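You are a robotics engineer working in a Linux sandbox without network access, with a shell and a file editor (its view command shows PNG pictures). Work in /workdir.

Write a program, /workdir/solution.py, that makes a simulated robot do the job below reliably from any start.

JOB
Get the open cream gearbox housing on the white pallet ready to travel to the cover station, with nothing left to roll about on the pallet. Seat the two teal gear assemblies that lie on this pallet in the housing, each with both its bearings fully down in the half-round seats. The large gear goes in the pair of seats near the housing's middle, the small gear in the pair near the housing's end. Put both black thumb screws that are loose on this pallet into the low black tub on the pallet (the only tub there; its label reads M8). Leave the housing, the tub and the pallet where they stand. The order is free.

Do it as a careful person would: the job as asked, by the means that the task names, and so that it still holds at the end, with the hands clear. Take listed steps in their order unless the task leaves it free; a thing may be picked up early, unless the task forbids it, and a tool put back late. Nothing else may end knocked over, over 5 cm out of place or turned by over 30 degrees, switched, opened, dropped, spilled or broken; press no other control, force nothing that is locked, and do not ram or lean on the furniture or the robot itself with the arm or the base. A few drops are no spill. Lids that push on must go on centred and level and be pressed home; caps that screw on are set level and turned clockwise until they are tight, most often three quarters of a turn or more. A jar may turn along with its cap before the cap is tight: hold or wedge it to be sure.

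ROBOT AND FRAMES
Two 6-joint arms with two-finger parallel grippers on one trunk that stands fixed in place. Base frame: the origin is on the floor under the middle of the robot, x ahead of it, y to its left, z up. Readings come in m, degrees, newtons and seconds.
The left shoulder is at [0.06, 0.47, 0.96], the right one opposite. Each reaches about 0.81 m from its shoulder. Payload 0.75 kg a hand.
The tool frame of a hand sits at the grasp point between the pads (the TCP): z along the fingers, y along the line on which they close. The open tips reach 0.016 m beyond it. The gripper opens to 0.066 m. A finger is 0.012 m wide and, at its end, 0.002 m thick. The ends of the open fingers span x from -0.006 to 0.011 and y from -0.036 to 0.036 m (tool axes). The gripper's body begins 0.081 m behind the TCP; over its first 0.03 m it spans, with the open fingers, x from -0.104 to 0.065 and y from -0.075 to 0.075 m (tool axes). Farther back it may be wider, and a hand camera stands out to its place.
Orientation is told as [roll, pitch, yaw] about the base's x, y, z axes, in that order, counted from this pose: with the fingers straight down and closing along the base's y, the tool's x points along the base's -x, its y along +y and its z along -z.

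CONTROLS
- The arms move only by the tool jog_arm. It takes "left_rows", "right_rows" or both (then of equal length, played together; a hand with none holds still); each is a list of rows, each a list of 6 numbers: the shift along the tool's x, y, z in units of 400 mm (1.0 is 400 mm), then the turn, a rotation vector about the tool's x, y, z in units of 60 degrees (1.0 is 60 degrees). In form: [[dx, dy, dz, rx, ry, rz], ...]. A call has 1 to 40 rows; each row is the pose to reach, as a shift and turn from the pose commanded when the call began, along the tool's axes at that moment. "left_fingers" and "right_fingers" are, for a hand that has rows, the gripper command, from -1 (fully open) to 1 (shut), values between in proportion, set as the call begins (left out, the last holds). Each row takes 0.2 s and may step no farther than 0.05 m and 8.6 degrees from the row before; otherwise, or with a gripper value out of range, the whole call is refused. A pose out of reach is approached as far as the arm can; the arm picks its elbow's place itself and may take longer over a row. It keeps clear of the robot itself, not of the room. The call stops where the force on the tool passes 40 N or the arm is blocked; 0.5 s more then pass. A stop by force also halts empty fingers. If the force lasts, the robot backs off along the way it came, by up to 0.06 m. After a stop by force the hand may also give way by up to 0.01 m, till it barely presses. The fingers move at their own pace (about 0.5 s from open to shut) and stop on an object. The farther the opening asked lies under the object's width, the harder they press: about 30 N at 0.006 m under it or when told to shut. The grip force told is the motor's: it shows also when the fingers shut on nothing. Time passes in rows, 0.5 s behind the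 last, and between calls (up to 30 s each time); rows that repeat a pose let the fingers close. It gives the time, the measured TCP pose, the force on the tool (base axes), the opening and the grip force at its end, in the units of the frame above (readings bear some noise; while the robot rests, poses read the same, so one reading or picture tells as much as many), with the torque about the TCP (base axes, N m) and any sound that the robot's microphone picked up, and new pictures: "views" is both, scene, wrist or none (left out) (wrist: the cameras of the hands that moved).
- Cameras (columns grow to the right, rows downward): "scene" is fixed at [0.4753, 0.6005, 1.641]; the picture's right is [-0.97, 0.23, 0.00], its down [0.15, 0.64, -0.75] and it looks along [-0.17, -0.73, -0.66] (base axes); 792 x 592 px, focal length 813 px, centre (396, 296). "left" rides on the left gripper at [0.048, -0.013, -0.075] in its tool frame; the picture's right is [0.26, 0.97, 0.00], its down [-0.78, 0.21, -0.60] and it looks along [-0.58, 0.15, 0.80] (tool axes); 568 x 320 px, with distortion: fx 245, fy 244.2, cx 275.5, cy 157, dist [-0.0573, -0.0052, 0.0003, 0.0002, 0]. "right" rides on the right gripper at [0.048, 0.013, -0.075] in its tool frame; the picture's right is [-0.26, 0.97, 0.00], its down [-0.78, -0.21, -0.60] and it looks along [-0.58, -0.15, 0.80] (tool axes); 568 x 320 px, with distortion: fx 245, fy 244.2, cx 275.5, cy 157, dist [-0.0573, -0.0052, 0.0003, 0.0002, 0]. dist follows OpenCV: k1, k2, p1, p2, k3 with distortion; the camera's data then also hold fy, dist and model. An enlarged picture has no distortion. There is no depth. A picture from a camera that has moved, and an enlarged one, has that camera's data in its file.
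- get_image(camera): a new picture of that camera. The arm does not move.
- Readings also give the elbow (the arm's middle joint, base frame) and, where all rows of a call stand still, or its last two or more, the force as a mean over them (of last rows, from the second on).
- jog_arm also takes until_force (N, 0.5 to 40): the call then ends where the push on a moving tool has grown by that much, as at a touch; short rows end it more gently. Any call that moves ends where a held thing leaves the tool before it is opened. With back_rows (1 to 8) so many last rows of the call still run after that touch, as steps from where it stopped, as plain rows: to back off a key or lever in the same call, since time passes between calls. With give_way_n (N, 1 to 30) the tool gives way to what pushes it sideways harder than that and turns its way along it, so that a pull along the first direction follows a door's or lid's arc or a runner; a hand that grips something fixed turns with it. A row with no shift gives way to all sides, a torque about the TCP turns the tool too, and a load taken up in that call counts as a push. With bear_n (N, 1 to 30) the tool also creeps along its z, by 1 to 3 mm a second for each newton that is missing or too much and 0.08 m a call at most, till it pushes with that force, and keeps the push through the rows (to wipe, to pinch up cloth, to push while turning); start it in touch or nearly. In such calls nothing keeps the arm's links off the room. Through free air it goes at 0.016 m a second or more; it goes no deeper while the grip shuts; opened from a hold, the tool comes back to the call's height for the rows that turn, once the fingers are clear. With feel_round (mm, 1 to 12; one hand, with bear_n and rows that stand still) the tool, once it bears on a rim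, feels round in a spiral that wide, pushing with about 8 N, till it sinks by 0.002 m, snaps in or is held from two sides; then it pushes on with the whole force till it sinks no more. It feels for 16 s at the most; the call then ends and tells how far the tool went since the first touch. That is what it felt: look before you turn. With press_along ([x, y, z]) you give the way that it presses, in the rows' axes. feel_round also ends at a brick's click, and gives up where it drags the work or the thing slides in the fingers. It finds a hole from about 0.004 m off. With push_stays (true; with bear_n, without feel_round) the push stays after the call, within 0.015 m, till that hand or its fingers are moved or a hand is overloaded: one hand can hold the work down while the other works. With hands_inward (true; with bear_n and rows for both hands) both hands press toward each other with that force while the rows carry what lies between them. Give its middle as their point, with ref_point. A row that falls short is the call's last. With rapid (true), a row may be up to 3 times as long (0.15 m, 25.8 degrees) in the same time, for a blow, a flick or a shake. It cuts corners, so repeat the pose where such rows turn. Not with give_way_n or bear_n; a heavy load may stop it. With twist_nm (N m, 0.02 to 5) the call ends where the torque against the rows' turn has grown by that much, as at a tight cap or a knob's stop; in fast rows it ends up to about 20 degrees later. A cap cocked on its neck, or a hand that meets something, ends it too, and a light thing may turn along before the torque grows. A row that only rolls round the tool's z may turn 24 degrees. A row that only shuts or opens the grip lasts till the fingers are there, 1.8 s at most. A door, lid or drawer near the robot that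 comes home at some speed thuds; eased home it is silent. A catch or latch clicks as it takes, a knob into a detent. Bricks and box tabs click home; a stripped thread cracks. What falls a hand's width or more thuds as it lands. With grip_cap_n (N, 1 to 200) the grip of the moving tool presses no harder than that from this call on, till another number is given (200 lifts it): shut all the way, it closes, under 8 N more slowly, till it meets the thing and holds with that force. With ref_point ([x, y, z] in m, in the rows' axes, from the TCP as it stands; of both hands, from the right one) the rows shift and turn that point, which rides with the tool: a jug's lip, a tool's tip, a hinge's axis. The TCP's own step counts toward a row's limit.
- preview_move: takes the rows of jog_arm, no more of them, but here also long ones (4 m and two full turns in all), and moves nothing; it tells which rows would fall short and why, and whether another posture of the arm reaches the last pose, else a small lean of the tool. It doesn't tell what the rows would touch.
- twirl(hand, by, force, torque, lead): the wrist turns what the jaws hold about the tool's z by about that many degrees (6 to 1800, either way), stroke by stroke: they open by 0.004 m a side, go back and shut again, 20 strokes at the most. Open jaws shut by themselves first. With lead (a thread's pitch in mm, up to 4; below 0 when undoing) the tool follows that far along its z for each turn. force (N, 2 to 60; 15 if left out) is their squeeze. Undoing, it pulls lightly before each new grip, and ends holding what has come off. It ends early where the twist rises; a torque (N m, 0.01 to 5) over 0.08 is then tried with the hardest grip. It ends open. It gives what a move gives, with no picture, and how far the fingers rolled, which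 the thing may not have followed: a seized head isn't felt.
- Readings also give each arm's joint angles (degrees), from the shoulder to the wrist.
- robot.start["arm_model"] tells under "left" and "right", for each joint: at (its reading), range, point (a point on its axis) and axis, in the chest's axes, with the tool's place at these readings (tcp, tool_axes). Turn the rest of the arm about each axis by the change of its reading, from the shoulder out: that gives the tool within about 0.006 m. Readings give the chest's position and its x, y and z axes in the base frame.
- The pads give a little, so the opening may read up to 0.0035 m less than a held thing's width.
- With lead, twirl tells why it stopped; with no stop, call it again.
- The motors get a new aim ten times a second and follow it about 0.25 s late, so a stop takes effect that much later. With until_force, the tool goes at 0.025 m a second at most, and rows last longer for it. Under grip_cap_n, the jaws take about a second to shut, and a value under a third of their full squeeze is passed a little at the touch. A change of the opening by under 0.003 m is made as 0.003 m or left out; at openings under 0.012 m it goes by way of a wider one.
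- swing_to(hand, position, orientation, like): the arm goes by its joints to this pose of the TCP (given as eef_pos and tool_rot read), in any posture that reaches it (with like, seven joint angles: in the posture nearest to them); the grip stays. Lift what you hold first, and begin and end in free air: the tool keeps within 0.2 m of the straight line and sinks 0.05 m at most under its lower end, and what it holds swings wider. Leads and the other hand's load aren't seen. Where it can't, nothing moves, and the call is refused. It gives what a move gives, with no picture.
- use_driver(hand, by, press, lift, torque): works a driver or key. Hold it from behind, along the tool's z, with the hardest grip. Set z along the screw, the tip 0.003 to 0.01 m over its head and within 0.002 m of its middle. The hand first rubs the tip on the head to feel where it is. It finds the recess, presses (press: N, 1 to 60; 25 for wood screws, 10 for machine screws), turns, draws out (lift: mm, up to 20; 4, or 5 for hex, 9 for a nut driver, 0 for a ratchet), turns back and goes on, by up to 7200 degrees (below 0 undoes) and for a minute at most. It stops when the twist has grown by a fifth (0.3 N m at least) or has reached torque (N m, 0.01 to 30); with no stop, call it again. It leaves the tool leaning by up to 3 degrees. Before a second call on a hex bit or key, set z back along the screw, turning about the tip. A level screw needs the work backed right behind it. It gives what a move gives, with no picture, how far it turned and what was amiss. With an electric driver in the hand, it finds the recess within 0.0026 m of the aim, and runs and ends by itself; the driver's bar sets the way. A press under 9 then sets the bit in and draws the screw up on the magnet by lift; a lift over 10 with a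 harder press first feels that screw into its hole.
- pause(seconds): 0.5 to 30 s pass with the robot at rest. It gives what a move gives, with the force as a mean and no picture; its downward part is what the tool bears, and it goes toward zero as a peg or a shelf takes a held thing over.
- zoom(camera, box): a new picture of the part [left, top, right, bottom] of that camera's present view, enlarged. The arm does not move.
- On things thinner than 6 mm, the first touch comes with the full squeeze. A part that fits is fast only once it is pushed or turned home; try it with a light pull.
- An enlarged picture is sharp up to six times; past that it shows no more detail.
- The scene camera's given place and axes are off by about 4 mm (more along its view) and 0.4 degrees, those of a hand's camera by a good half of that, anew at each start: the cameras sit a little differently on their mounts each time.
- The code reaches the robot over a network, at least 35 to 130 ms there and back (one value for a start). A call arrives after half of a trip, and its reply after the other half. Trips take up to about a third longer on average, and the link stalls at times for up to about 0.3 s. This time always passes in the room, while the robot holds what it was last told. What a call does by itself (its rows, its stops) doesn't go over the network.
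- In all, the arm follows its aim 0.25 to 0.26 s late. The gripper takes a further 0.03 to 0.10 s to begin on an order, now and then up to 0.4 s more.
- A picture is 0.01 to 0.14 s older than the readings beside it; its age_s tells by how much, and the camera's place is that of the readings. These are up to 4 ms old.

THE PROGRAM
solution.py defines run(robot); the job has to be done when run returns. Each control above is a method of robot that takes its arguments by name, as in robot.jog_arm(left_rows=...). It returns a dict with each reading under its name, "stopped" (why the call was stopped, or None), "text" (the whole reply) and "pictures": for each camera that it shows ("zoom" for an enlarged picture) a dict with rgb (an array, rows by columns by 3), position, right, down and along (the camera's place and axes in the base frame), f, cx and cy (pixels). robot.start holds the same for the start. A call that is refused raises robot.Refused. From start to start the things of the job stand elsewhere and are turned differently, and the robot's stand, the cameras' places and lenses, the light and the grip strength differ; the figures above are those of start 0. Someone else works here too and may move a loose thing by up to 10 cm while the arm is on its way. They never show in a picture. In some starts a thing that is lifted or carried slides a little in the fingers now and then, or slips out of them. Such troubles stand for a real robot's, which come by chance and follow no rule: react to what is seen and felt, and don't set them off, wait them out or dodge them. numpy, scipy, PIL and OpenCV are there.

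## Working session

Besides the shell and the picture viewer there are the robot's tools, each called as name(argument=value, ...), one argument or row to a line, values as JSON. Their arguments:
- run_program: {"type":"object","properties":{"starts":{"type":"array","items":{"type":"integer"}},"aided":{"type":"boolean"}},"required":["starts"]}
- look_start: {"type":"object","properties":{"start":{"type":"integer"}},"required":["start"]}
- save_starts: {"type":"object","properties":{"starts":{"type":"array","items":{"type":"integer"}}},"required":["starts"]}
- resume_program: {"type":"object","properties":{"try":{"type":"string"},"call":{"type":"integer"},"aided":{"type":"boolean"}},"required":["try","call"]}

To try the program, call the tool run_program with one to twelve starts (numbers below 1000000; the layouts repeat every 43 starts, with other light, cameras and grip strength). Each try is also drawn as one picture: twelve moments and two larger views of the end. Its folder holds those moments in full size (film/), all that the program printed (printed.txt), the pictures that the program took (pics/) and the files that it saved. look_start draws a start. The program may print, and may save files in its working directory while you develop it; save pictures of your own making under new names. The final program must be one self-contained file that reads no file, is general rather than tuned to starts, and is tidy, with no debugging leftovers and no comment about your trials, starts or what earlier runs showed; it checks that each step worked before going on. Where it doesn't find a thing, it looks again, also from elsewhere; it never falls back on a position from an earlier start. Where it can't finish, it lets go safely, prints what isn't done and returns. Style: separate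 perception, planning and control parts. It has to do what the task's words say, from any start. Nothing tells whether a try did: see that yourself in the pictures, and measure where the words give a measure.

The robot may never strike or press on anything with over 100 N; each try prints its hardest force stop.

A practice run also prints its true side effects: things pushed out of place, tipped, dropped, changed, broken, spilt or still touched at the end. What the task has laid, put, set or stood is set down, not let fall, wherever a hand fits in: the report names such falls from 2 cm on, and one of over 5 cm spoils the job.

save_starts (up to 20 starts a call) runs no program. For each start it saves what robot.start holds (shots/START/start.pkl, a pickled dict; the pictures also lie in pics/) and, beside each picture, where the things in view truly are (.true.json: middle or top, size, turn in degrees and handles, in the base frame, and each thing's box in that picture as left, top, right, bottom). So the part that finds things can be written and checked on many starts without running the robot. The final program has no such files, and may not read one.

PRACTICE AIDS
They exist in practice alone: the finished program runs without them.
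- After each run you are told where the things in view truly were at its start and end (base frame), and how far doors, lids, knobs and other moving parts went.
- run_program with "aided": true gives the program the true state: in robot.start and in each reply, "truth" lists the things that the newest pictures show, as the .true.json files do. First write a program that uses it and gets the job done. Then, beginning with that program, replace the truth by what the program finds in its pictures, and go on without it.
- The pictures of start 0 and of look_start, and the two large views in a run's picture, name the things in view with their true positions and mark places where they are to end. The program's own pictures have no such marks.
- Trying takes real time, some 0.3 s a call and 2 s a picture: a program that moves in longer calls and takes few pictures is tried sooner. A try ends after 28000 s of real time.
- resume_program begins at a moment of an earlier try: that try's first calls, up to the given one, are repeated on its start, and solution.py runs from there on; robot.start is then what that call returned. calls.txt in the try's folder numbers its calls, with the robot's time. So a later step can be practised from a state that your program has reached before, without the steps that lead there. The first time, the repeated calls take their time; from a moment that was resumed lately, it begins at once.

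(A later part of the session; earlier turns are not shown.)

```bash
cd /workdir && cat src/c_perception.py
```

```text
# ======================================================================================
# Perception
# ======================================================================================

def camera_pose(picture):
    """The reported pose of a picture's camera: x right, y down, z along the view."""
    return pose_of(picture["position"], axes_from(np.array(picture["along"]), np.array(picture["down"])))


class Camera:
    """A pinhole camera at a pose."""

    def __init__(self, pose, focal, centre, size):
        self.pose, self.focal, self.centre, self.size = pose, focal, np.array(centre), np.array(size)

    def at(self, pose):
        return Camera(pose, self.focal, self.centre, self.size)

    @property
    def eye(self):
        return self.pose[:3, 3]

    def project(self, points):
        local = (points - self.eye) @ self.pose[:3, :3]
        return self.centre + self.focal * local[..., :2] / np.maximum(local[..., 2:], 1e-3)

    def ray(self, pixels):
        flat = (np.asarray(pixels, float) - self.centre) / self.focal
        return unit(np.concatenate([flat, np.ones_like(flat[..., :1])], axis=-1) @ self.pose[:3, :3].T)

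    def on_level(self, pixels, height):
        ray = self.ray(pixels)
        return self.eye + ray * (height - self.eye[2]) / np.minimum(ray[..., 2:], -1e-3)

    def inside(self, pixels, margin=3):
        return np.all((pixels >= margin) & (pixels <= self.size - 1 - margin), axis=-1)


class View(Camera):
    """An undistorted picture, with its camera."""
    BINS = 16

    def __init__(self, picture):
        self.rgb = picture["rgb"]
        super().__init__(camera_pose(picture), picture["f"], (picture["cx"] - 0.5, picture["cy"] - 0.5), self.rgb.shape[1::-1])
        red, green, blue = cv2.split(cv2.GaussianBlur(self.rgb.astype(np.float32), (0, 0), 0.8))
        self.light = 0.4 * red + 0.4 * green + 0.2 * blue
        self.teal = np.clip((np.minimum(green, 1.25 * blue) - red) / (green + red + 25), 0, 0.35)
        level = cv2.GaussianBlur(self.light, (0, 0), 6) + 40
        self.gradients = [(cv2.Sobel(channel, cv2.CV_32F, 1, 0) / 8 * gain, cv2.Sobel(channel, cv2.CV_32F, 0, 1) / 8 * gain)
                          for channel, gain in ((self.light, 1 / level), (self.teal, 2.5))]
        self._responses = {}
        self.offset, self.carrier, self.place = None, self.pose, np.eye(4)

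    def mount(self, offset, carrier, place):
        """Put the camera at its place on a carrier whose reported pose is off by the offset."""
        self.offset, self.carrier, self.place = offset, carrier, place
        self.pose = offset.true(carrier) @ place
        return self

    @staticmethod
    def sample(image, pixels):
        pixels = np.asarray(pixels, np.float32)
        grid = pixels.reshape(len(pixels), -1, 2)
        return cv2.remap(image, grid, None, cv2.INTER_LINEAR, borderMode=cv2.BORDER_REPLICATE).reshape(pixels.shape[:-1])

    def response(self, channel, direction, either_way, slack):
        """How well each pixel lies near an edge that rises in one of BINS directions."""
        key = (channel, direction % (self.BINS // 2) if either_way else direction, either_way, slack)
        if key not in self._responses:
            angle = 2 * np.pi * direction / self.BINS
            gx, gy = self.gradients[channel]
            size = np.hypot(gx, gy) + 1e-6
            agreement = (gx * np.float32(np.cos(angle)) + gy * np.float32(np.sin(angle))) / size
            agreement = np.abs(agreement) if either_way else np.maximum(agreement, 0)
            value = agreement ** 6 * size ** 2 / (size ** 2 + 0.015 ** 2)
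            value = cv2.dilate(value, np.ones((2 * slack - 1,) * 2, np.uint8))
            self._responses[key] = cv2.GaussianBlur(value, (0, 0), 0.7 * slack)
        return self._responses[key]


def unobstructed(points, eye, bodies, margin):
    """Which points can be seen from the eye past the bodies, found by walking along each ray."""
    length = norm(eye - points)
    direction = (eye - points) / length[:, None]
    clear = np.ones(len(points), bool)
    for body in bodies:
        nearest = np.sum((body.position - points) * direction, axis=1)
        miss = norm(points + direction * nearest[:, None] - body.position)
        rays = np.flatnonzero(clear & (miss < body.shape.radius + margin))
        walked = np.maximum(2 * MM, nearest[rays] - body.shape.radius)
        end = np.minimum(length[rays], nearest[rays] + body.shape.radius)
        for _ in range(45):
            going = walked < end
            rays, walked, end = rays[going], walked[going], end[going]
            if not len(rays):
                break
            room = body.distance(points[rays] + direction[rays] * walked[:, None])
            hit = room < margin
            clear[rays[hit]] = False
            walked = np.where(hit, np.inf, walked + np.maximum(room - margin, 1.5 * MM))
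    return clear


def in_sight(camera, points, bodies):
    """Which points lie well within the camera's picture and behind none of the bodies."""
    seen = camera.inside(camera.project(points), 12)
    seen[seen] = unobstructed(points[seen], camera.eye, bodies, -0.15 * MM)
    return seen


def visible_edges(view, body, others, margin=1.5 * MM):
    """The body's edges that neither it nor the other bodies hide."""
    edges = body.shape.edges(apply(inverse(body.pose), view.eye))
    points = apply(body.pose, edges.point)
    keep = unobstructed(points, view.eye, [body], -0.15 * MM)
    keep[keep] = unobstructed(points[keep], view.eye, others, margin)
    return edges[keep]


def project_edges(view, pose, edges):
    """Pixels of the edges, and their normals in the picture, pointing up the expected slope."""
    pixels = view.project(apply(pose, edges.point))
    tangent = unit(view.project(apply(pose, edges.point + 1e-4 * edges.tangent)) - pixels)
    inward = view.project(apply(pose, edges.point + 1e-4 * edges.inward)) - pixels
    normal = tangent[:, ::-1] * (1, -1)
    flip = np.where(np.sum(normal * inward, axis=1) < 0, -1, 1) * np.where(edges.sign < 0, -1, 1)
    return pixels, normal * flip[:, None]


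def slide_edges(view, pose, edges, reach, slack=2):
    """How well the edges match when slid over the picture by up to reach pixels each way."""
    pixels, normal = project_edges(view, pose, edges)
    direction = np.round(np.arctan2(normal[:, 1], normal[:, 0]) / (2 * np.pi) * View.BINS).astype(int) % View.BINS
    total = np.zeros((2 * reach + 1,) * 2, np.float32)
    for (u, v), channel, way, sign in zip(np.round(pixels).astype(int), edges.channel, direction, edges.sign):
        u0, u1 = max(u - reach, 0), min(u + reach + 1, view.size[0])
        v0, v1 = max(v - reach, 0), min(v + reach + 1, view.size[1])
        if u0 < u1 and v0 < v1:
            patch = view.response(channel, way, sign == 0, slack)[v0:v1, u0:u1]
            total[v0 - v + reach:v1 - v + reach, u0 - u + reach:u1 - u + reach] += patch if sign else 0.6 * patch
    total /= max(len(edges), 1)
    _, score, _, place = cv2.minMaxLoc(total)
    return score, np.array(place, float) - reach


def match_edges(view, pose, edges, reach):
    """For each edge point: how far along its normal the picture's edge lies, and how strong it is."""
    pixels, normal = project_edges(view, pose, edges)
    offsets = np.arange(-reach - 0.5, reach + 0.6, 0.5)
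    spots = pixels[:, None] + offsets[None, :, None] * normal[:, None]
    slope = np.zeros(spots.shape[:2])
    for channel, (gx, gy) in enumerate(view.gradients):
        these = edges.channel == channel
        if these.any():
            x, y = view.sample(gx, spots[these]), view.sample(gy, spots[these])
            rise = x * normal[these, :1] + y * normal[these, 1:]
            slope[these] = rise * (rise / (np.hypot(x, y) + 1e-6)) ** 4
    slope = np.where(edges.sign[:, None] == 0, np.abs(slope), slope)
    before, here, after = slope[:, :-2], slope[:, 1:-1], slope[:, 2:]
    strength = np.where((here >= before) & (here > after) & (here > 0.004), here / (np.abs(here) + 0.02), 0)
    best = np.argmax(strength * np.exp(-0.5 * (offsets[1:-1] / (0.7 * reach)) ** 2), axis=1)
    row = np.arange(len(best))
    before, here, after = before[row, best], here[row, best], after[row, best]
    fine = 0.25 * (before - after) / np.minimum(before - 2 * here + after, -1e-9)
    return pixels, normal, offsets[1:-1][best] + np.clip(fine, -0.5, 0.5), strength[row, best] * view.inside(pixels)


class Fit:
    """A fitted pose, with the share of the edges in view that match and their number."""

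    def __init__(self, pose, share=0.0, count=0, information=None):
        self.pose, self.share, self.count, self.information = pose, share, count, information
        self.evidence = count * (share - 0.5)


def fit_edges(view, body, others, covariance, prior=None, reaches=(5, 4, 3, 2.5, 2, 2, 1.5)):
    """Refine a body's pose on the picture's edges.

    covariance tells how far the pose may be from the prior: three shifts and three turns, base axes.
    """
    pose, prior = body.pose, body.pose if prior is None else prior
    stiffness = np.linalg.inv(covariance)
    for step, reach in enumerate(reaches):
        if step % 3 == 0:
            edges = visible_edges(view, Body(body.shape, pose), others)
            edges = edges[view.inside(view.project(apply(pose, edges.point)))]
            if len(edges) < 8:
                return Fit(pose)
        pixels, normal, offset, strength = match_edges(view, pose, edges, reach)
        points = apply(pose, edges.point)
        pull = np.stack([np.sum((view.project(points + 1e-5 * axis) - pixels) * normal, axis=1) / 1e-5 for axis in (X, Y, Z)], axis=1)
        jacobian = np.hstack([pull, np.cross(points - pose[:3, 3], pull)])
        back, change = difference(pose, prior), np.zeros(6)
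        for _ in range(4):
            weight = strength / (1 + ((offset - jacobian @ change) / (0.4 * reach)) ** 2) ** 2
            information = jacobian.T @ (weight[:, None] * jacobian) + stiffness
            change = np.linalg.solve(information, jacobian.T @ (weight * offset) + stiffness @ back)
        pose = changed(pose, change)
    matched = (strength > 0.25) & (np.abs(offset - jacobian @ change) < np.clip(0.6 * MM * norm(pull), 1.0, 1.6))
    return Fit(pose, matched.mean(), int(matched.sum()), information - stiffness)


def fit_near(view, body, others, covariance, reach, spins=(0.0,), depths=(1.0,)):
    """Fit a body that may show up to reach pixels from where it is expected, and turned in the picture."""
    edges = visible_edges(view, body, others)
    edges = edges[view.inside(view.project(apply(body.pose, edges.point)), -reach)]
    if len(edges) < 8:
        return Fit(body.pose)
    edges = edges[::1 + len(edges) // 220]
    pivot = apply(body.pose, edges.point.mean(axis=0))
    sight, tries = pivot - view.eye, []
    for spin, depth in itertools.product(spins, depths):
        pose = shifted(turned(body.pose, spin * unit(sight), pivot), (depth - 1) * sight)
        score, slide = slide_edges(view, pose, edges, reach)
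        tries.append((score, turned(pose, turn_onto(sight, view.ray(view.project(pivot) + slide)), view.eye)))
    tries.sort(key=lambda t: -t[0])
    fits = [fit_edges(view, Body(body.shape, pose), others, covariance, body.pose) for _, pose in tries[:3]]
    return max(fits, key=lambda fit: fit.share * fit.count)


def spread_of(shift, turn):
    """A covariance from standard deviations in mm and degrees, one for all axes or one for each."""
    return np.diag(np.concatenate([np.broadcast_to(shift, 3) * MM, np.broadcast_to(turn, 3) * DEG]) ** 2)


def fit_expected(view, body, others, covariance):
    """Fit a body within the room that the covariance leaves it; None if too little of it is in view."""
    edges = visible_edges(view, body, others)
    points = apply(body.pose, edges.point)
    points = points[view.inside(view.project(points))]
    if len(points) < 25:
        return None
    middle = points.mean(axis=0)
    sight, distance = unit(middle - view.eye), norm(middle - view.eye)
    carry = carry_over(middle - body.position)[:3]
    shift = carry @ covariance @ carry.T
    along = np.sqrt(sight @ shift @ sight)
    across = np.sqrt(max(np.trace(shift) - along ** 2, 0))
    spin = np.sqrt(sight @ covariance[3:, 3:] @ sight)
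    size = view.focal * np.sqrt(np.mean(norm(points - middle) ** 2)) / distance

    def steps(deviation):
        count = min(int(2 * deviation * size / 5 + 0.5), 2)
        return np.arange(-count, count + 1) * 2 * deviation / (count + 0.5)

    reach = int(np.clip(2.5 * view.focal * across / distance, 10, 70))
    return fit_near(view, body, others, covariance, reach, steps(spin), 1 + steps(along / distance))


class Offset:
    """How far the true pose of the scene camera lies from the reported one."""
    PRIOR = spread_of(5, 0.5)

    def __init__(self):
        self.values = np.zeros(len(self.PRIOR))

    def basis(self, reported):
        """The shift and turn that each of the values stands for, as columns."""
        return np.eye(6)

    def true(self, reported):
        return changed(reported, self.basis(reported) @ self.values)

    def reported(self, true):
        guess = true
        for _ in range(2 if true.ndim > 2 else 3):
            guess = changed(true, -self.basis(guess) @ self.values)
        return guess

    def nudge(self, change):
        self.values = self.values + change


class HandOffset(Offset):
    """The same for a hand: the errors of six joints, a shift fixed in the tool, and a rest in base axes."""
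    PRIOR = block_diag(np.diag([1.0, 1.0, 1.0, 3.0, 3.0, 3.0]) ** 2 * DEG ** 2, np.eye(3) * (1.2 * MM) ** 2, spread_of(2.5, 0.2))

    def __init__(self, jacobian):
        super().__init__()
        self.jacobian = jacobian

    def basis(self, reported):
        basis = np.zeros(reported.shape[:-2] + (6, 15))
        basis[..., :6], basis[..., :3, 6:9], basis[..., 9:] = self.jacobian(reported), reported[..., :3, :3], np.eye(6)
        return basis

    @staticmethod
    def drift(distance, sag):
        """What the offset may change by when the hand moves this far and the joints sag by this angle."""
        return block_diag(np.diag([0, sag, sag, sag, sag, 0]) ** 2, np.zeros((3, 3)),
                          spread_of(min(0.15 + 8 * distance, 1.2), min(0.03 + 1.5 * distance, 0.25)))


class Belief:
    """A Kalman filter over the poses of the things and the offsets of the cameras that see them."""

    def __init__(self):
        self.sizes, self.covariance = {}, np.zeros((0, 0))

    def slot(self, member):
        start = sum(itertools.islice(self.sizes.values(), list(self.sizes).index(member)))
        return slice(start, start + self.sizes[member])

    def add(self, member, covariance):
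        self.sizes[member] = len(covariance)
        self.covariance = block_diag(self.covariance, covariance)

    def remove(self, member):
        slot = self.slot(member)
        self.covariance = np.delete(np.delete(self.covariance, slot, 0), slot, 1)
        del self.sizes[member]

    def loosen(self, member, covariance):
        self.covariance[self.slot(member), self.slot(member)] += covariance

    def _sighting(self, view, body):
        """How the pose in which the view shows the body depends on the members, and its covariance."""
        model = np.zeros((6, len(self.covariance)))
        model[:, self.slot(body)] = np.eye(6)
        model[:, self.slot(view.offset)] = -carry_over(body.position - view.carrier[:3, 3]) @ view.offset.basis(view.carrier)
        return model, model @ self.covariance @ model.T + spread_of(0.4, 0.25)

    def expected(self, view, body):
        return self._sighting(view, body)[1]

    def update(self, view, body, fit):
        model, expected = self._sighting(view, body)
        gain = self.covariance @ model.T @ np.linalg.inv(expected)
        left = np.linalg.inv(np.linalg.inv(expected) + fit.information)
        change = gain @ difference(body.pose, fit.pose)
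        self.covariance -= gain @ (expected - left) @ gain.T
        for member in self.sizes:
            member.nudge(change[self.slot(member)])
        view.mount(view.offset, view.carrier, view.place)


def convincing(fit, body, covariance):
    """Whether a fit rests on enough matching edges, and lies within the room that the covariance leaves."""
    if fit is None or fit.evidence < 8:
        return False
    change = difference(body.pose, fit.pose)
    return change @ np.linalg.solve(covariance, change) < 30


class World:
    """The things on the pallet, as far as they are known."""

    def __init__(self):
        self.belief, self.things = Belief(), []

    def add(self, body, covariance):
        self.things.append(body)
        self.belief.add(body, covariance)

    def remove(self, body):
        self.things.remove(body)
        self.belief.remove(body)

    def all(self, shape):
        return [body for body in self.things if body.shape is shape]

    def one(self, shape):
        return next(iter(self.all(shape)), None)

    def others(self, body):
        return [other for other in self.things if other is not body]

    def observe(self, view, screens):
        """Learn from the things that the view shows about where they are expected, the clearest first; returns them."""
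        seen, pending = [], self.things
        while True:
            spreads = {body: self.belief.expected(view, body) for body in pending}
            fits = {body: fit_expected(view, body, screens + self.others(body), spreads[body]) for body in pending}
            good = [body for body in pending if convincing(fits[body], body, spreads[body])]
            if not good:
                return seen
            seen.append(max(good, key=lambda body: fits[body].evidence))
            self.belief.update(view, seen[-1], fits[seen[-1]])
            pending = [body for body in pending if fits[body] and body not in seen]
```

```bash
cd /workdir && cat src/d_planning.py
```

```text
# ======================================================================================
# Planning
# ======================================================================================

DOWN = np.diag([-1.0, 1.0, -1.0])  # the tool's axes with the fingers straight down
CAMERA = np.array([48, 0, -75]) * MM  # about where a hand's camera sits in the tool frame
EASY_REACH = 28 * MM  # with this much reach to spare the arm moves freely
RELAY_COST = 12.0  # what it counts against a plan to hand a thing on by setting it down


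def penalty(spare, scale):
    """A cost that is 1 where what is to spare equals the scale, and endless where nothing is."""
    return np.where(spare > 0, (scale / np.maximum(spare, 1e-9)) ** 2, np.inf)


class Arm:
    """An arm with its elbow up and a ball wrist. Poses are true ones, unless named reported."""

    def __init__(self, name, model, chest):
        point = np.array(model["point"])
        self.name, self.offset = name, HandOffset(self.jacobian)
        self.shoulder = chest + point[1]
        self.upper, self.fore = norm(point[3] - point[1]), norm(point[5] - point[3])
        self.hand = norm(np.array(model["tcp"]) - point[5])
        self.pitch_limit, self.roll_limit = model["range"][5][1] * DEG, model["range"][6][1] * DEG

    def to_wrist(self, reported):
        return reported[..., :3, 3] - self.hand * reported[..., :3, 2] - self.shoulder

    def links(self, reported):
        """The upper arm and the forearm as vectors, and the axes of the elbow and of the wrist's pitch."""
        line = self.to_wrist(reported)
        length, line = np.minimum(norm(line), self.upper + self.fore - 2 * MM), unit(line)
        hinge = unit(np.cross(Z, line))
        along = (self.upper ** 2 + length ** 2 - self.fore ** 2) / (2 * length)
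        upper = times(along, line) + times(np.sqrt(np.maximum(self.upper ** 2 - along ** 2, 0)), np.cross(line, hinge))
        fore = times(length, line) - upper
        return upper, fore, hinge, unit(np.cross(fore, reported[..., :3, 2]))

    def jacobian(self, reported):
        upper, fore, hinge, pitch_axis = self.links(reported)
        hand = self.hand * reported[..., :3, 2]
        axes = np.stack(np.broadcast_arrays(Z, hinge, hinge, unit(fore), pitch_axis, unit(hand)), axis=-1)
        levers = np.stack([upper + fore + hand] * 2 + [fore + hand] + [hand] * 3, axis=-1)
        return np.concatenate([np.cross(axes, levers, axis=-2), axes], axis=-2)

    def turns(self, start, end):
        """The turns of the joints between two reported poses that lie close together."""
        change = difference(start, end)
        return np.linalg.solve(self.jacobian(changed(start, change / 2)), change)

    def after(self, start, turns):
        """The reported pose after small turns of the joints."""
        return changed(start, self.jacobian(changed(start, self.jacobian(start) @ turns / 2)) @ turns)

    def spare(self, tool):
        """How much farther the arm could stretch."""
        return self.upper + self.fore - norm(self.to_wrist(self.offset.reported(tool)))

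    def strain(self, tool):
        """A cost that grows without bound as the arm nears its reach or a joint its end."""
        reported = self.offset.reported(tool)
        _, fore, hinge, pitch_axis = self.links(reported)
        twist, pitch, roll = np.arccos(np.clip([dot(hinge, pitch_axis), dot(unit(fore), reported[..., :3, 2]),
                                                dot(pitch_axis, reported[..., :3, 1])], -1, 1))
        spare_angle = np.minimum.reduce([self.pitch_limit - pitch, pitch - 10 * DEG, self.roll_limit - roll, 120 * DEG - twist])
        return penalty(self.upper + self.fore - norm(self.to_wrist(reported)) - 4 * MM, 20 * MM) + penalty(spare_angle - 2 * DEG, 8 * DEG)

    def within_reach(self, tool, spare=9 * MM):
        """The pose, drawn level towards the shoulder if it is too far out."""
        line = self.to_wrist(self.offset.reported(tool))
        level = line * (1, 1, 0)
        limit = np.sqrt(np.maximum((self.upper + self.fore - spare) ** 2 - line[..., 2] ** 2, 0.01))
        return shifted(tool, -times(np.maximum(norm(level) - limit, 0), unit(level)))

    def heading(self, position):
        return np.arctan2(position[..., 1] - self.shoulder[1], position[..., 0] - self.shoulder[0])

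    def posed(self, position, lean=(0, 0, 0), twist=0.0):
        """The tool pointing down, twisted away from the arm's own plane, then leant by a rotation vector."""
        return pose_of(position, rotation(lean) @ rotation(times(self.heading(position) + twist, Z)) @ DOWN)

    def attitude(self, tool):
        """The position, the lean and the twist of a pose, as posed takes them."""
        lean = turn_onto(-Z, tool[:3, 2])
        twist = yaw_of(rotation(-self.heading(tool[:3, 3]) * Z) @ rotation(-lean) @ tool[:3, :3] @ DOWN)
        return np.concatenate([tool[:3, 3], lean, [twist]])

    def glide(self, start, end, step):
        """Poses along a straight line, turning the way that keeps the last joint off its ends."""
        first, last = self.attitude(start), self.attitude(end)
        length = max(norm((last - first)[:3]), 0.25 * norm((last - first)[3:]))
        path = np.linspace(first, last, 2 + int(length / step))[1:]
        spare = np.clip(min(self.spare(start), self.spare(end)), 7 * MM, EASY_REACH) - MM
        return list(self.within_reach(self.posed(path[:, :3], path[:, 3:6], path[:, 6]), spare)[:-1]) + [end]

    def raised(self, tool, rise):
        """The pose higher up, and drawn in as it rises if it is near full stretch."""
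        if rise <= 0:
            return tool
        return self.within_reach(shifted(tool, rise * Z), np.clip(self.spare(tool) + 0.3 * (rise - 30 * MM), 9 * MM, EASY_REACH))


def clearance(points, bodies, enough=40 * MM):
    """The least room between the points and the bodies or the pallet."""
    room = min(enough, points[:, 2].min() - PALLET_TOP)
    for body in bodies:
        near = points[norm(points - body.position) < body.shape.radius + room]
        if len(near) and room > 0:
            room = min(room, body.distance(near).min())
    return room


def backed(tool, distance):
    return shifted(tool, -distance * tool[:3, 2])


def sights(arm, lens, bulk, tools, targets, things):
    """For each pose of the hand, which target points its camera sees; none where the pose is cramped."""
    seen = np.zeros((len(tools), len(targets)), bool)
    for index in np.flatnonzero(arm.strain(tools) < 3):
        tool = tools[index]
        if clearance(apply(tool, bulk.points), things) > 22 * MM:
            seen[index] = in_sight(lens.at(tool @ lens.pose), targets, bulk.screens(tool) + things)
    return seen


def plan_viewpoints(arm, lens, bulk, near, bodies, things):
    """Poses above the given one and turned like it, those first from which the camera sees most of the bodies."""
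    shifts = np.stack(grid(np.arange(-100, 101, 50), np.arange(-100, 101, 50), (70, 120)), axis=1) * MM
    tools = arm.within_reach(shifted(near, shifts), EASY_REACH + 6 * MM)
    eye = apply(near, CAMERA) + 0.1 * Z
    targets = [apply(body.pose, body.shape.edges(apply(inverse(body.pose), eye)).point[::2]) for body in bodies]
    seen = sights(arm, lens, bulk, tools, np.vstack(targets), things)
    counts = [part.sum(axis=1) for part in np.split(seen, np.cumsum([len(points) for points in targets])[:-1], axis=1)]
    worth = np.prod(counts, axis=0) ** (1 / len(bodies)) / (1 + (norm(tools[:, :3, 3] - near[:3, 3]) / 0.17) ** 2)
    return [tools[index] for index in np.argsort(-worth) if worth[index] > 0]


def plan_route(arm, start, goal, points, obstacles, lowest=0.0, margin=25 * MM):
    """Corners of the lowest path up, across and down on which the points, given in the tool frame, stay clear."""
    ends = [(end[:3, 3], clearance(apply(end, points), obstacles)) for end in (start, goal)]
    best, most = None, -np.inf
    for height in max(lowest, min(start[2, 3], goal[2, 3])) + np.arange(0, 0.22, 15 * MM):
        corners = [arm.raised(end, height - end[2, 3]) for end in (start, goal)] + [goal]
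        spare = np.inf
        for pose in itertools.chain(*(arm.glide(a, b, 12 * MM) for a, b in zip([start] + corners, corners))):
            wanted = min([margin] + [room + 0.15 * norm(pose[:3, 3] - position) - 2 * MM for position, room in ends])
            spare = min(spare, clearance(apply(pose, points), obstacles) - wanted)
            if spare <= most:
                break
        else:
            best, most = corners, spare
            if spare >= 0:
                break
    return best


class Grip:
    """A tool pose for taking or leaving a body, with the body's pose in the shut hand."""

    def __init__(self, tool, hold, opening, cost):
        self.tool, self.hold, self.opening, self.cost = tool, hold, opening, cost


def best_grip(arm, tools, holds, openings, costs, obstacles, headroom=0.0, load=None, wanted_room=7 * MM):
    """The cheapest of these grips, counting the arm's strain, the camera's slant and the room left."""
    strain = arm.strain(tools)
    if headroom:
        strain = np.maximum(strain, 0.5 * arm.strain(shifted(tools, headroom * Z)))
    costs = costs + strain + 2 * (1 + rotate(tools[:, :3, :3], unit(TIPS - CAMERA))[:, 2])
    holds, openings = np.broadcast_to(holds, tools.shape), np.broadcast_to(openings, costs.shape)
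    points = {opening: Bulk(opening).points for opening in set(openings)}
    best, least = None, 60.0
    for index in np.argsort(costs):
        if costs[index] >= least:
            break
        tool, room = tools[index], np.inf
        checks = [(0, finger_points(openings[index]))] + [(back, points[openings[index]]) for back in (0, 20 * MM, 45 * MM)]
        for back, some in checks + ([] if load is None else [(0, load)]):
            room = min(room, clearance(apply(backed(tool, back), some), obstacles) + (5 * MM if some is load else back / 10))
            cost = costs[index] + penalty(room, wanted_room)
            if cost >= least:
                break
        else:
            best, least = Grip(tool, holds[index], openings[index], cost), cost
    return best


def turning_cost(tools, present):
    """A cost for turning the hand away from the way it points now."""
    if present is None:
        return 0.0
    return 10 * (3 - np.einsum("nij,ij->n", tools[:, :3, :3], present[:3, :3]))


def plan_gear_grip(arm, gear, obstacles, present=None):
    """A grip on the two faces of the wheel, with the hand leant about the shaft.

    A swivelled hand reaches farther; the gear then turns on the spot as the fingers shut.
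    """
    side, lean, follow, swivel = grid((1, -1), np.arange(-66, 67, 3) * DEG, (0.3, 0.65, 1.0), np.arange(-32, 33, 4) * DEG)
    shape, shaft = gear.shape, gear.pose[:3, 0]
    up = unit(Z - shaft[2] * shaft)
    axes = axes_from(rotation(times(lean, shaft)) @ -up, times(side, shaft))
    lever = rotation(times(follow * lean, shaft)) @ up * min(shape.hub_radius + 9 * MM, shape.wheel_radius - 7.5 * MM)
    square = pose_of(gear.position + lever - axes @ TIPS, axes)
    tools = turned(square, times(swivel, Z), gear.position + lever)
    costs = (swivel / (12 * DEG)) ** 2 + 0.5 * (norm(lever[:, :2]) / (15 * MM)) ** 2 + 0.3 * (1 - follow) ** 2
    openings = np.where(np.abs(swivel) > 2 * DEG, FULL_GAP, 52 * MM)
    return best_grip(arm, tools, inverse(square) @ gear.pose, openings, costs + turning_cost(tools, present), obstacles,
                     headroom=28 * MM * (gear.position[2] > PALLET_TOP + 60 * MM))


def plan_rest(arm, shape, hold, place, obstacles, present=None):
    """A tool pose that brings a held thing to a place, rolled about its axis, and a gear either end first."""
    end, roll = grid((0, np.pi) if shape in GEARS else (0,), np.arange(0, 360, 3) * DEG)
    tools = place @ pose_of(axes=rotation(times(end, Z)) @ rotation(times(roll, X))) @ inverse(hold)
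    tools = tools[tools[:, 2, 2] < -0.35]
    costs = 0.5 * (norm((apply(tools, TIPS) - place[:3, 3])[:, :2]) / (15 * MM)) ** 2 + turning_cost(tools, present)
    return best_grip(arm, tools, hold, shape.grip_width + 12 * MM, costs, obstacles, headroom=28 * MM)


def plan_screw_grip(arm, screw, obstacles, present=None):
    """A grip across the knob, with the line between the fingers level."""
    axis = screw.pose[:3, 0]
    headings = np.arange(0, 360, 10) * DEG if abs(axis[2]) > 0.8 else np.arctan2(axis[0], -axis[1]) + np.array([0, np.pi])
    heading, lean, openings = grid(headings, np.arange(-65, 66, 5) * DEG, (46 * MM, 34 * MM))
    closing = rotation(times(heading, Z)) @ X
    axes = axes_from(rotation(times(lean, closing)) @ -Z, closing)
    tips = screw.position + 6 * MM * axes[:, :, 2]
    tips[:, 2] = np.maximum(tips[:, 2], PALLET_TOP + (3 + 5 * np.abs(np.sin(lean))) * MM)
    tools = pose_of(tips - axes @ TIPS, axes)
    costs = 0.3 * lean ** 2 + 0.6 * (openings < 40 * MM) + turning_cost(tools, present)
    return best_grip(arm, tools, inverse(tools) @ screw.pose, openings, costs, obstacles)


def plan_drop(arm, hold, spots, obstacles, present=None):
    """A tool pose that brings a held screw as low over one of the spots as the hand has room for."""
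    way, lean, flip, spot, lift = grid(np.arange(-45, 46, 15) * DEG, np.arange(0, 67, 6) * DEG, (1, -1),
                                       range(len(spots)), np.arange(3, 35, 6) * MM)
    closing = rotation(times(arm.heading(spots.mean(axis=0)) + way, Z)) @ Y
    axes = axes_from(rotation(times(-lean, closing)) @ -Z, times(flip, closing))
    screw = apply(hold, SCREW.surface)
    lowest = (axes[:, 2] @ np.vstack([screw[::3], TIPS + 5 * MM * X, TIPS - 5 * MM * X]).T).min(axis=1)
    tools = pose_of(spots[spot] - (axes @ hold[:3, 3]) * (1, 1, 0) + times(lift - lowest, Z), axes)
    fall = apply(tools, apply(hold, -8 * MM * X))[:, 2] - spots[spot, 2] - 8 * MM
    costs = (fall / (18 * MM)) ** 2 + penalty(44 * MM - fall, 4 * MM) + 0.2 * lean ** 2 + turning_cost(tools, present)
    return best_grip(arm, tools, hold, 28 * MM, costs, obstacles, headroom=15 * MM, load=screw, wanted_room=11 * MM)


def plan_grip(arm, body, obstacles, present=None):
    return (plan_screw_grip if body.shape is SCREW else plan_gear_grip)(arm, body, obstacles, present)


class Berth:
    """A pose for a thing to rest in, given in the frame of the body that the hand sights it by."""

    def __init__(self, anchor, local):
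        self.anchor, self.local = anchor, local

    @property
    def pose(self):
        return self.anchor.pose @ self.local

    def plan(self, arm, shape, hold, obstacles, present=None):
        return plan_rest(arm, shape, hold, self.pose, obstacles, present)

    def misses(self, pose):
        """Where two points on a thing's axis, a gear's bearings, are from where they would be in the berth."""
        bearings = apply(inverse(self.pose) @ pose, BEARINGS)
        return bearings - BEARINGS * np.sign(bearings[1, 0] - bearings[0, 0])

    def holds(self, pose, tolerance=(4, 3, 2.5)):
        return bool(np.all(np.abs(self.misses(pose)) < np.array(tolerance) * MM))


class Floor:
    """The floor of the tub, as a place for screws."""
    SPOTS = np.stack(grid(np.arange(-45, 46, 15) * MM, np.arange(-26, 27, 13) * MM, [TUB.floor]), axis=1)

    def __init__(self, tub):
        self.anchor = tub

    def plan(self, arm, shape, hold, obstacles, present=None):
        return plan_drop(arm, hold, apply(self.anchor.pose, self.SPOTS), obstacles, present)


def seat_of(housing, shape):
    return Berth(housing, pose_of(HOUSING.seat(shape.name)))


def berth_at(pose, anchor):
    return Berth(anchor, inverse(anchor.pose) @ pose)


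def pallet_spots(pallet, step, border):
    spots = np.stack(grid(*(np.arange(-half + border, half, step) for half in PALLET.half), [0.0]), axis=1)
    return apply(pallet.pose, spots[PALLET.beyond(spots) < MM - border])


def screw_stands(pallet, anchor, things):
    """Berths for a screw standing on the pallet, clear of the things."""
    spots = pallet_spots(pallet, 25 * MM, 20 * MM) * (1, 1, 0) + PALLET_TOP * Z
    room = np.min([body.distance(spots + rise * Z) for body in things for rise in (10 * MM, 45 * MM, 70 * MM)], axis=0)
    return [berth_at(pose_of(spot + SCREW.rest_height * Z, UPRIGHT), anchor) for spot in spots[room > 24 * MM]]


class Transfer:
    """One arm taking a body to a place."""

    def __init__(self, arm, body, place, obstacles):
        self.arm, self.body, self.place = arm, body, place
        grip = plan_grip(arm, body, obstacles)
        self.rest = grip and place.plan(arm, body.shape, grip.hold, obstacles)
        self.cost = grip.cost + self.rest.cost if self.rest else np.inf


def plan_transfer(arms, body, place, stopovers, obstacles):
    """The next transfer on the body's cheapest way to the place, if need be by a stopover for the other arm."""
    best = min((Transfer(arm, body, place, obstacles) for arm in arms), key=lambda transfer: transfer.cost)
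    for (first, second), stopover in itertools.product(itertools.permutations(arms), stopovers):
        if best.cost < RELAY_COST + 4:
            break
        transfer = Transfer(first, body, stopover, obstacles)
        transfer.cost += RELAY_COST
        if transfer.cost < best.cost:
            transfer.cost += Transfer(second, Body(body.shape, stopover.pose), place, obstacles).cost
            best = min(best, transfer, key=lambda transfer: transfer.cost)
    return best


def plan_seating(arms, housing, gears, things):
    """The next transfer for each loose gear; its cost counts what seating the other one after it will take."""
    transfers = []
    for gear in gears:
        seat, others = seat_of(housing, gear.shape), [body for body in things if body is not gear]
        stopovers = [seat_of(housing, LARGE_GEAR)] if gear.shape is SMALL_GEAR else []
        stopovers = [stopover for stopover in stopovers if not any(stopover.holds(body.pose, (9, 9, 30)) for body in things)]
        transfers.append(plan_transfer(arms, gear, seat, stopovers, others))
        for later in gears:
            if later is not gear:
                obstacles = [body for body in others if body is not later] + [Body(gear.shape, seat.pose)]
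                transfers[-1].cost += min(plan_transfer(arms, later, seat_of(housing, later.shape), [], obstacles).cost, 200)
    return transfers
```

```bash
cd /workdir && cat src/e_control.py src/f_job.py
```

```text
# ======================================================================================
# Control
# ======================================================================================

class Setback(Exception):
    """A step did not work out. The job takes stock and goes on from there."""


class Friction:
    """How far beyond its goal each joint must be aimed, turning back or forth; refined while moving."""
    USUAL = np.array([[-0.15, -0.7, -0.6, -0.2, -0.4, -0.2], [0.15, 0.8, 0.4, 0.2, 0.15, 0.2]]) * DEG
    STRETCHED = np.array([[0, -7.0, 0, 0, 0, 0], [0, -1.5, 0, 0, 0, 0]]) * DEG  # more for each metre of the upper arm's span
    LEEWAY = np.array([0.7, 1.6, 1.6, 1.2, 1.2, 1.2]) * DEG

    def __init__(self, arm):
        self.arm, self.learnt = arm, np.zeros((2, 6))
        self.lead, self.run = np.zeros(6), np.zeros(6)

    def usual(self, pose):
        upper, _, hinge, _ = self.arm.links(pose)
        return self.USUAL + self.STRETCHED * dot(np.cross(upper, -Z), hinge)

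    def advance(self, pose, turns):
        """The lead to give the joints after they are asked to turn by this much more."""
        back, forth = self.usual(pose) + self.learnt
        missing = np.where(turns > 0, forth, back) - self.lead
        most = np.where(missing * turns > 0, 10, 0.3) * np.abs(turns)
        self.lead = self.lead + np.clip(missing, -most, most)
        self.run = np.where(self.run * turns > 0, self.run, 0) + turns
        return self.lead

    def learn(self, pose, lag):
        """Take note of how far the joints came to rest behind their aim; returns what is believable of it."""
        usual, way, asked = self.usual(pose), np.sign(self.run), np.abs(self.run)
        moved = asked - (lag - self.lead) * way
        dragged, stuck = (moved > 0.25 * DEG) & (asked > 0.4 * DEG), (moved < 0.35 * asked) & (asked > 0.08 * DEG)
        lag = np.clip(lag, usual[0] - self.LEEWAY, usual[1] + self.LEEWAY)
        same_way = np.array([way < 0, way > 0])
        surprise = np.sum((lag - usual - self.learnt) * same_way, axis=0)
        self.learnt += surprise * np.where(same_way, 0.7, 0.3) * dragged + surprise * same_way * (stuck & (surprise * way > 0))
        self.lead, self.run = lag + 0.1 * DEG * way * stuck, np.zeros(6)
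        return lag


class Hand:
    """Moves one arm by its readings, and keeps what its fingers hold."""
    PICTURE_BOX = [50, 0, 510, 259]
    ROWS = 24
    LIGHT_JOINTS = [0, 3, 4, 5]  # these bear little weight, so they follow small moves best

    def __init__(self, robot, name):
        self.robot, self.name = robot, name
        self.arm = Arm(name, robot.start["arm_model"][name], np.array(robot.start["chest position"]))
        self.friction = Friction(self.arm)
        self._read(robot.start)
        self.aim = self.reported
        self.mount = inverse(self.reported) @ camera_pose(robot.start["pictures"][name])
        self.mount_shifts = []
        self.lens = None  # the camera of the latest view, its pose being in the tool frame
        self.load = None  # the held body, its pose being in the tool frame

    def _read(self, reply):
        axes = Rotation.from_euler("xyz", reply[self.name + "_tool_rot"], degrees=True).as_matrix() @ DOWN
        self.reported = pose_of(reply[self.name + "_eef_pos"], axes)
        self.gap = reply[self.name + "_finger_gap"]

    @property
    def tool(self):
        return self.arm.offset.true(self.reported)

    @property
    def held(self):
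        return Body(self.load.shape, self.tool @ self.load.pose)

    @property
    def bulk(self):
        return Bulk(self.gap, self.load)

    def view(self):
        """A picture from the hand's camera, placed where the fingertips show that camera to sit."""
        view = View(self.robot.zoom(camera=self.name, box=self.PICTURE_BOX)["pictures"]["zoom"])
        self.reported = view.pose @ inverse(self.mount)
        if self.load is None and len(self.mount_shifts) < 7:
            fit = fit_near(view, Body(Fingertips(self.gap), self.reported), [], spread_of(3, 0.25), 14)
            if fit.share > 0.75:
                self.mount_shifts.append(apply(inverse(fit.pose), view.eye) - self.mount[:3, 3])
        self.lens = view.at(shifted(self.mount, np.median(self.mount_shifts or [np.zeros(3)], axis=0)))
        return view.mount(self.arm.offset, self.reported, self.lens.pose)

    def _jog(self, aims, opening):
        """Pass the arm's aim through these poses; False if the arm was stopped."""
        steps = np.reshape([difference(self.aim, aim) for aim in aims], (-1, 2, 3))
        order = {self.name + "_rows": (steps @ self.aim[:3, :3] / [[0.4], [60 * DEG]]).reshape(-1, 6).tolist()}
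        if opening is not None:
            order[self.name + "_fingers"] = float(np.clip(1 - 2 * opening / FULL_GAP, -1, 1))
        reply = self.robot.jog_arm(**order)
        self._read(reply)
        self.aim = aims[-1]
        if reply["stopped"]:
            self.aim, self.friction.lead, self.friction.run = self.reported, np.zeros(6), np.zeros(6)
        if self.load and self.gap < 2 * MM:
            name, self.load = self.load.shape.name, None
            raise Setback(f"the {name} has slipped out of the fingers")
        return not reply["stopped"]

    def set_fingers(self, opening):
        self._jog([self.aim], opening)
        self.friction.lead = self.arm.turns(self.reported, self.aim)

    def _follow(self, poses, opening):
        """Pass through poses that lie close together; False if the arm was stopped."""
        previous, aims = self.reported, [self.aim]
        for pose in map(self.arm.offset.reported, poses):
            lead = self.friction.advance(pose, self.arm.turns(previous, pose))
            step = difference(aims[-1], self.arm.after(pose, lead))
            count = 1 + int(max(norm(step[:3]) / 0.045, norm(step[3:]) / (7.5 * DEG)))
            aims += [changed(aims[-1], step * (index + 1) / count) for index in range(count)]
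            previous = pose
        aims += aims[-1:] * (len(aims) > 4)
        if not all(self._jog(aims[first:first + self.ROWS], opening) for first in range(1, len(aims), self.ROWS)):
            return False
        lag = self.arm.turns(self.reported, self.aim)
        believable = self.friction.learn(self.reported, lag)
        if np.any(believable != lag):
            self.aim = self.arm.after(self.reported, believable)
        return True

    def go(self, corners, step=8 * MM, opening=None):
        """Move along straight lines. Near full stretch friction reads as force, so a stop there is passed over."""
        path = [pose for start, end in zip([self.tool] + corners, corners) for pose in self.arm.glide(start, end, step)]
        for _ in range(8):
            if self._follow(path, opening):
                return
            if self.arm.spare(self.tool) > 45 * MM:
                break
            ahead = min(1 + np.argmin([remoteness(self.tool, pose) for pose in path]), len(path) - 1)
            path = self.arm.glide(self.tool, path[ahead], step) + path[ahead + 1:]
        raise Setback(f"the {self.name} hand was stopped on its way")

    @property
    def focus(self):
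        """The point that matters in the tool frame: the middle of the load, or else between the fingertips."""
        return self.load.position if self.load else TIPS

    def miss(self, goal):
        return apply(goal, self.focus) - apply(self.tool, self.focus)

    def settle(self, goal, tolerance, tries=4):
        """Correct until the focus is within the tolerance, in mm for each base axis, of its goal."""
        scale = np.append(np.array(tolerance) * MM, [1.2 * DEG] * 3)
        for _ in range(tries):
            error = np.append(self.miss(goal), difference(self.tool, goal)[3:]) / scale
            if np.abs(error).max() < 1:
                return
            light = self.arm.jacobian(self.reported)[:, self.LIGHT_JOINTS]
            effect = carry_over(self.tool[:3, :3] @ self.focus) @ light / scale[:, None]
            turns = np.linalg.lstsq(effect, error, rcond=None)[0]
            self.go([changed(self.tool, light @ turns) if np.abs(error - effect @ turns).max() < 0.7 else goal])

    def rise(self, height):
        self.settle(self.arm.raised(self.tool, height), (5, 5, 4), 3)

    def sink(self):
        """Go straight down until the load rests on something."""
        while clearance(apply(self.tool, self.bulk.points), []) > MM:
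            level = self.tool[2, 3]
            self.settle(shifted(self.tool, -8 * MM * Z), (5, 5, 4), 2)
            if self.tool[2, 3] > level - 2 * MM:
                return


# ======================================================================================
# The job
# ======================================================================================

SAG = 0.25 * DEG  # about what the weight of a gear may bend a joint by


class Job:
    """Takes stock of the pallet, moves one thing, and so on until nothing is left to do."""
    MOST_STEPS = 14

    def __init__(self, robot):
        self.robot, self.world = robot, World()
        self.hands = [Hand(robot, name) for name in ("left", "right")]
        self.last_look = {hand: hand.reported for hand in self.hands}
        self.scene_offset = Offset()
        for offset in [self.scene_offset] + [hand.arm.offset for hand in self.hands]:
            self.world.belief.add(offset, offset.PRIOR)
        self.pallet = None
        self.screws_in_tub = 0

    # ---- Looking

    def look(self, hand, sag=0.0):
        """Look through the hand's camera; returns the things seen, with the hand's load if it shows."""
        view, seen = hand.view(), []
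        self.world.belief.loosen(hand.arm.offset, HandOffset.drift(remoteness(self.last_look[hand], hand.reported), sag))
        self.last_look[hand] = hand.reported
        if hand.load:
            for spread in (spread_of(3, 4), spread_of(10, 12))[:1 if hand.load.shape is SCREW else 2]:
                fit = fit_expected(view, hand.held, Bulk(hand.gap).screens(hand.tool), spread)
                if convincing(fit, hand.held, spread):
                    hand.load.pose = inverse(hand.tool) @ fit.pose
                    seen.append(hand.load)
                    break
        return seen + self.world.observe(view, hand.bulk.screens(hand.tool))

    def inspect(self, hand, near, bodies):
        """Look at the bodies from above a pose, and if need be from a second place; True if all were seen."""
        tools = plan_viewpoints(hand.arm, hand.lens, hand.bulk, near, bodies, self.world.things)
        for tool in tools[:1] + [tool for tool in tools if remoteness(tool, tools[0]) > 45 * MM][:1]:
            self.travel(hand, tool)
            if set(bodies) <= set(self.look(hand)):
                return True
        return False

    # ---- Moving

    def travel(self, hand, goal, opening=None):
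        """An empty hand keeps above where things may have been moved to; a load is carried low."""
        far = norm(hand.miss(goal)) > 70 * MM
        lowest = PALLET_TOP + 0.13 if hand.load is None and norm(hand.miss(goal)[:2]) > 0.15 else 0.0
        points = Bulk(opening or hand.gap, hand.load).points
        corners = plan_route(hand.arm, hand.tool, hand.arm.within_reach(goal), points, self.world.things, lowest)
        hand.go(corners, 22 * MM if far else 9 * MM, opening)

    def park(self, hand):
        goal = hand.arm.posed(hand.arm.shoulder + [0.16, np.sign(hand.arm.shoulder[1]) * 0.12, 0.17])
        if norm(hand.miss(goal)) > 30 * MM:
            self.travel(hand, goal)

    # ---- Taking and putting

    def take(self, hand, body):
        def plan(present):
            grip = plan_grip(hand.arm, body, self.world.others(body), present)
            if grip is None:
                raise Setback(f"there is no room to take the {body.shape.name}")
            return grip

        def sight():
            self.world.belief.loosen(body, spread_of((1.5, 1.5, 0), (0, 0, 1)))
            if body not in self.look(hand):
                self.world.remove(body)
                raise Setback(f"the {body.shape.name} is not where it was")

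        grip = plan(None)
        for back in (75 * MM, 35 * MM):
            self.travel(hand, backed(grip.tool, back), grip.opening)
            sight()
            grip = plan(hand.tool)
        if norm(hand.miss(backed(grip.tool, 35 * MM))) > 14 * MM:
            self.travel(hand, backed(grip.tool, 35 * MM), grip.opening)
        hand.go([backed(grip.tool, 7 * MM)], opening=grip.opening)
        hand.settle(grip.tool, (2, 2, 2.5), 3)
        relative = inverse(body.pose) @ grip.tool
        self.world.belief.loosen(body, spread_of((1.5, 1.5, 0), (0, 0, 1)))
        self.look(hand)
        hand.settle(body.pose @ relative, (2.5, 2.5, 3), 2)
        hand.set_fingers(0)
        self.world.remove(body)
        if not -4.5 * MM < hand.gap - body.shape.grip_width < 1.5 * MM:
            self.let_go(hand, grip.opening)
            raise Setback(f"the fingers did not shut squarely on the {body.shape.name}")
        hand.load = Body(body.shape, inverse(hand.tool) @ body.pose @ relative @ grip.hold)
        self.look(hand)
        hand.rise(28 * MM)
        self.look(hand, SAG * (body.shape in GEARS))

    def let_go(self, hand, opening):
        hand.load = None
        hand.set_fingers(opening)
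        hand.rise(14 * MM)

    def plan_rest(self, hand, place, present=None):
        rest = place.plan(hand.arm, hand.load.shape, hand.load.pose, self.world.things, present)
        if rest is None:
            raise Setback(f"there is no room to set the {hand.load.shape.name} down")
        return rest

    def lower(self, hand, rest):
        """Bring the load down in steps, stopping where it meets something too early."""
        for height, tolerance, tries in ((28, (0.8, 2, 3), 5), (18, (1.2, 2, 3), 2), (9, (2, 2, 3), 2), (0, (2, 2, 3), 1)):
            hand.settle(shifted(rest, height * MM * Z), tolerance, tries)
            if hand.miss(rest)[2] < -(height + 7) * MM:
                return
        hand.go([shifted(rest, -2 * MM * Z)])

    def set_down(self, hand, berth):
        shape, rest = hand.load.shape, self.plan_rest(hand, berth)
        for _ in range(3):
            self.travel(hand, hand.arm.raised(rest.tool, 40 * MM))
            self.look(hand)
            rest = self.plan_rest(hand, berth, hand.tool)
            self.lower(hand, rest.tool)
            self.look(hand)
            if np.all(np.abs(apply(hand.tool, hand.focus) - berth.pose[:3, 3]) < np.array([5, 5, 7]) * MM):
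                break
            hand.rise(35 * MM + hand.miss(rest.tool)[2])
            self.inspect(hand, rest.tool, [berth.anchor])
        else:
            raise Setback(f"the {shape.name} would not go down")
        body = hand.held
        self.world.add(body, spread_of(3, 3))
        self.let_go(hand, rest.opening)
        self.travel(hand, backed(hand.tool, 30 * MM))
        hand.set_fingers(FULL_GAP)
        self.look(hand, SAG * (shape in GEARS))
        self.inspect(hand, rest.tool, [body, berth.anchor])

    def put_in_tub(self, hand, floor):
        rest = self.plan_rest(hand, floor, hand.tool)
        self.travel(hand, hand.arm.raised(rest.tool, 35 * MM))
        self.look(hand)
        rest = self.plan_rest(hand, floor, hand.tool)
        hand.go([hand.arm.raised(rest.tool, 12 * MM)])
        hand.settle(rest.tool, (3, 3, 3), 3)
        if not TUB.contains(apply(inverse(floor.anchor.pose), hand.held.position - 12 * MM * Z)):
            raise Setback("the thumb screw did not get into the tub")
        self.let_go(hand, rest.opening)
        self.screws_in_tub += 1
        self.travel(hand, backed(hand.tool, 40 * MM))

    def put(self, hand, place):
        if not self.inspect(hand, self.plan_rest(hand, place).tool, [place.anchor]):
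            raise Setback(f"the {place.anchor.shape.name} is not where it was")
        (self.set_down if isinstance(place, Berth) else self.put_in_tub)(hand, place)

    def put_back(self, hand, berth):
        """Set the load down where it came from or, failing that, straight below the hand."""
        try:
            self.set_down(hand, berth)
        except Setback as setback:
            print(f"Setback: {setback}.")
        if hand.load:
            try:
                hand.sink()
            finally:
                self.let_go(hand, hand.gap + 14 * MM)

    def carry_out(self, transfer):
        hand = next(hand for hand in self.hands if hand.arm is transfer.arm)
        try:
            self.take(hand, transfer.body)
            self.put(hand, transfer.place)
        except Setback as setback:
            print(f"Setback: {setback}.")
            if hand.load:
                self.put_back(hand, berth_at(transfer.body.pose, self.world.one(HOUSING)))
            else:
                hand.rise(40 * MM)

    # ---- What is left to do

    def loose_gears(self):
        housing = self.world.one(HOUSING)
        return [gear for shape in GEARS for gear in self.world.all(shape) if not seat_of(housing, shape).holds(gear.pose)]

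    def next_transfer(self):
        """Screws come first, while one that falls into the housing can still be fetched out."""
        arms, world = [hand.arm for hand in self.hands], self.world
        housing = world.one(HOUSING)
        transfers = [plan_transfer(arms, screw, Floor(world.one(TUB)), screw_stands(self.pallet, housing, world.others(screw)), world.others(screw))
                     for screw in world.all(SCREW)]
        if not any(np.isfinite(transfer.cost) for transfer in transfers):
            transfers = plan_seating(arms, housing, self.loose_gears(), world.things)
        return min((transfer for transfer in transfers if np.isfinite(transfer.cost)), key=lambda transfer: transfer.cost, default=None)

    def work(self):
        for _ in range(self.MOST_STEPS):
            try:
                self.take_stock()
                transfer = self.next_transfer()
                if transfer is None:
                    return
                self.carry_out(transfer)
            except Setback as setback:
                print(f"Setback: {setback}.")


def run(robot):
    Job(robot).work()
```

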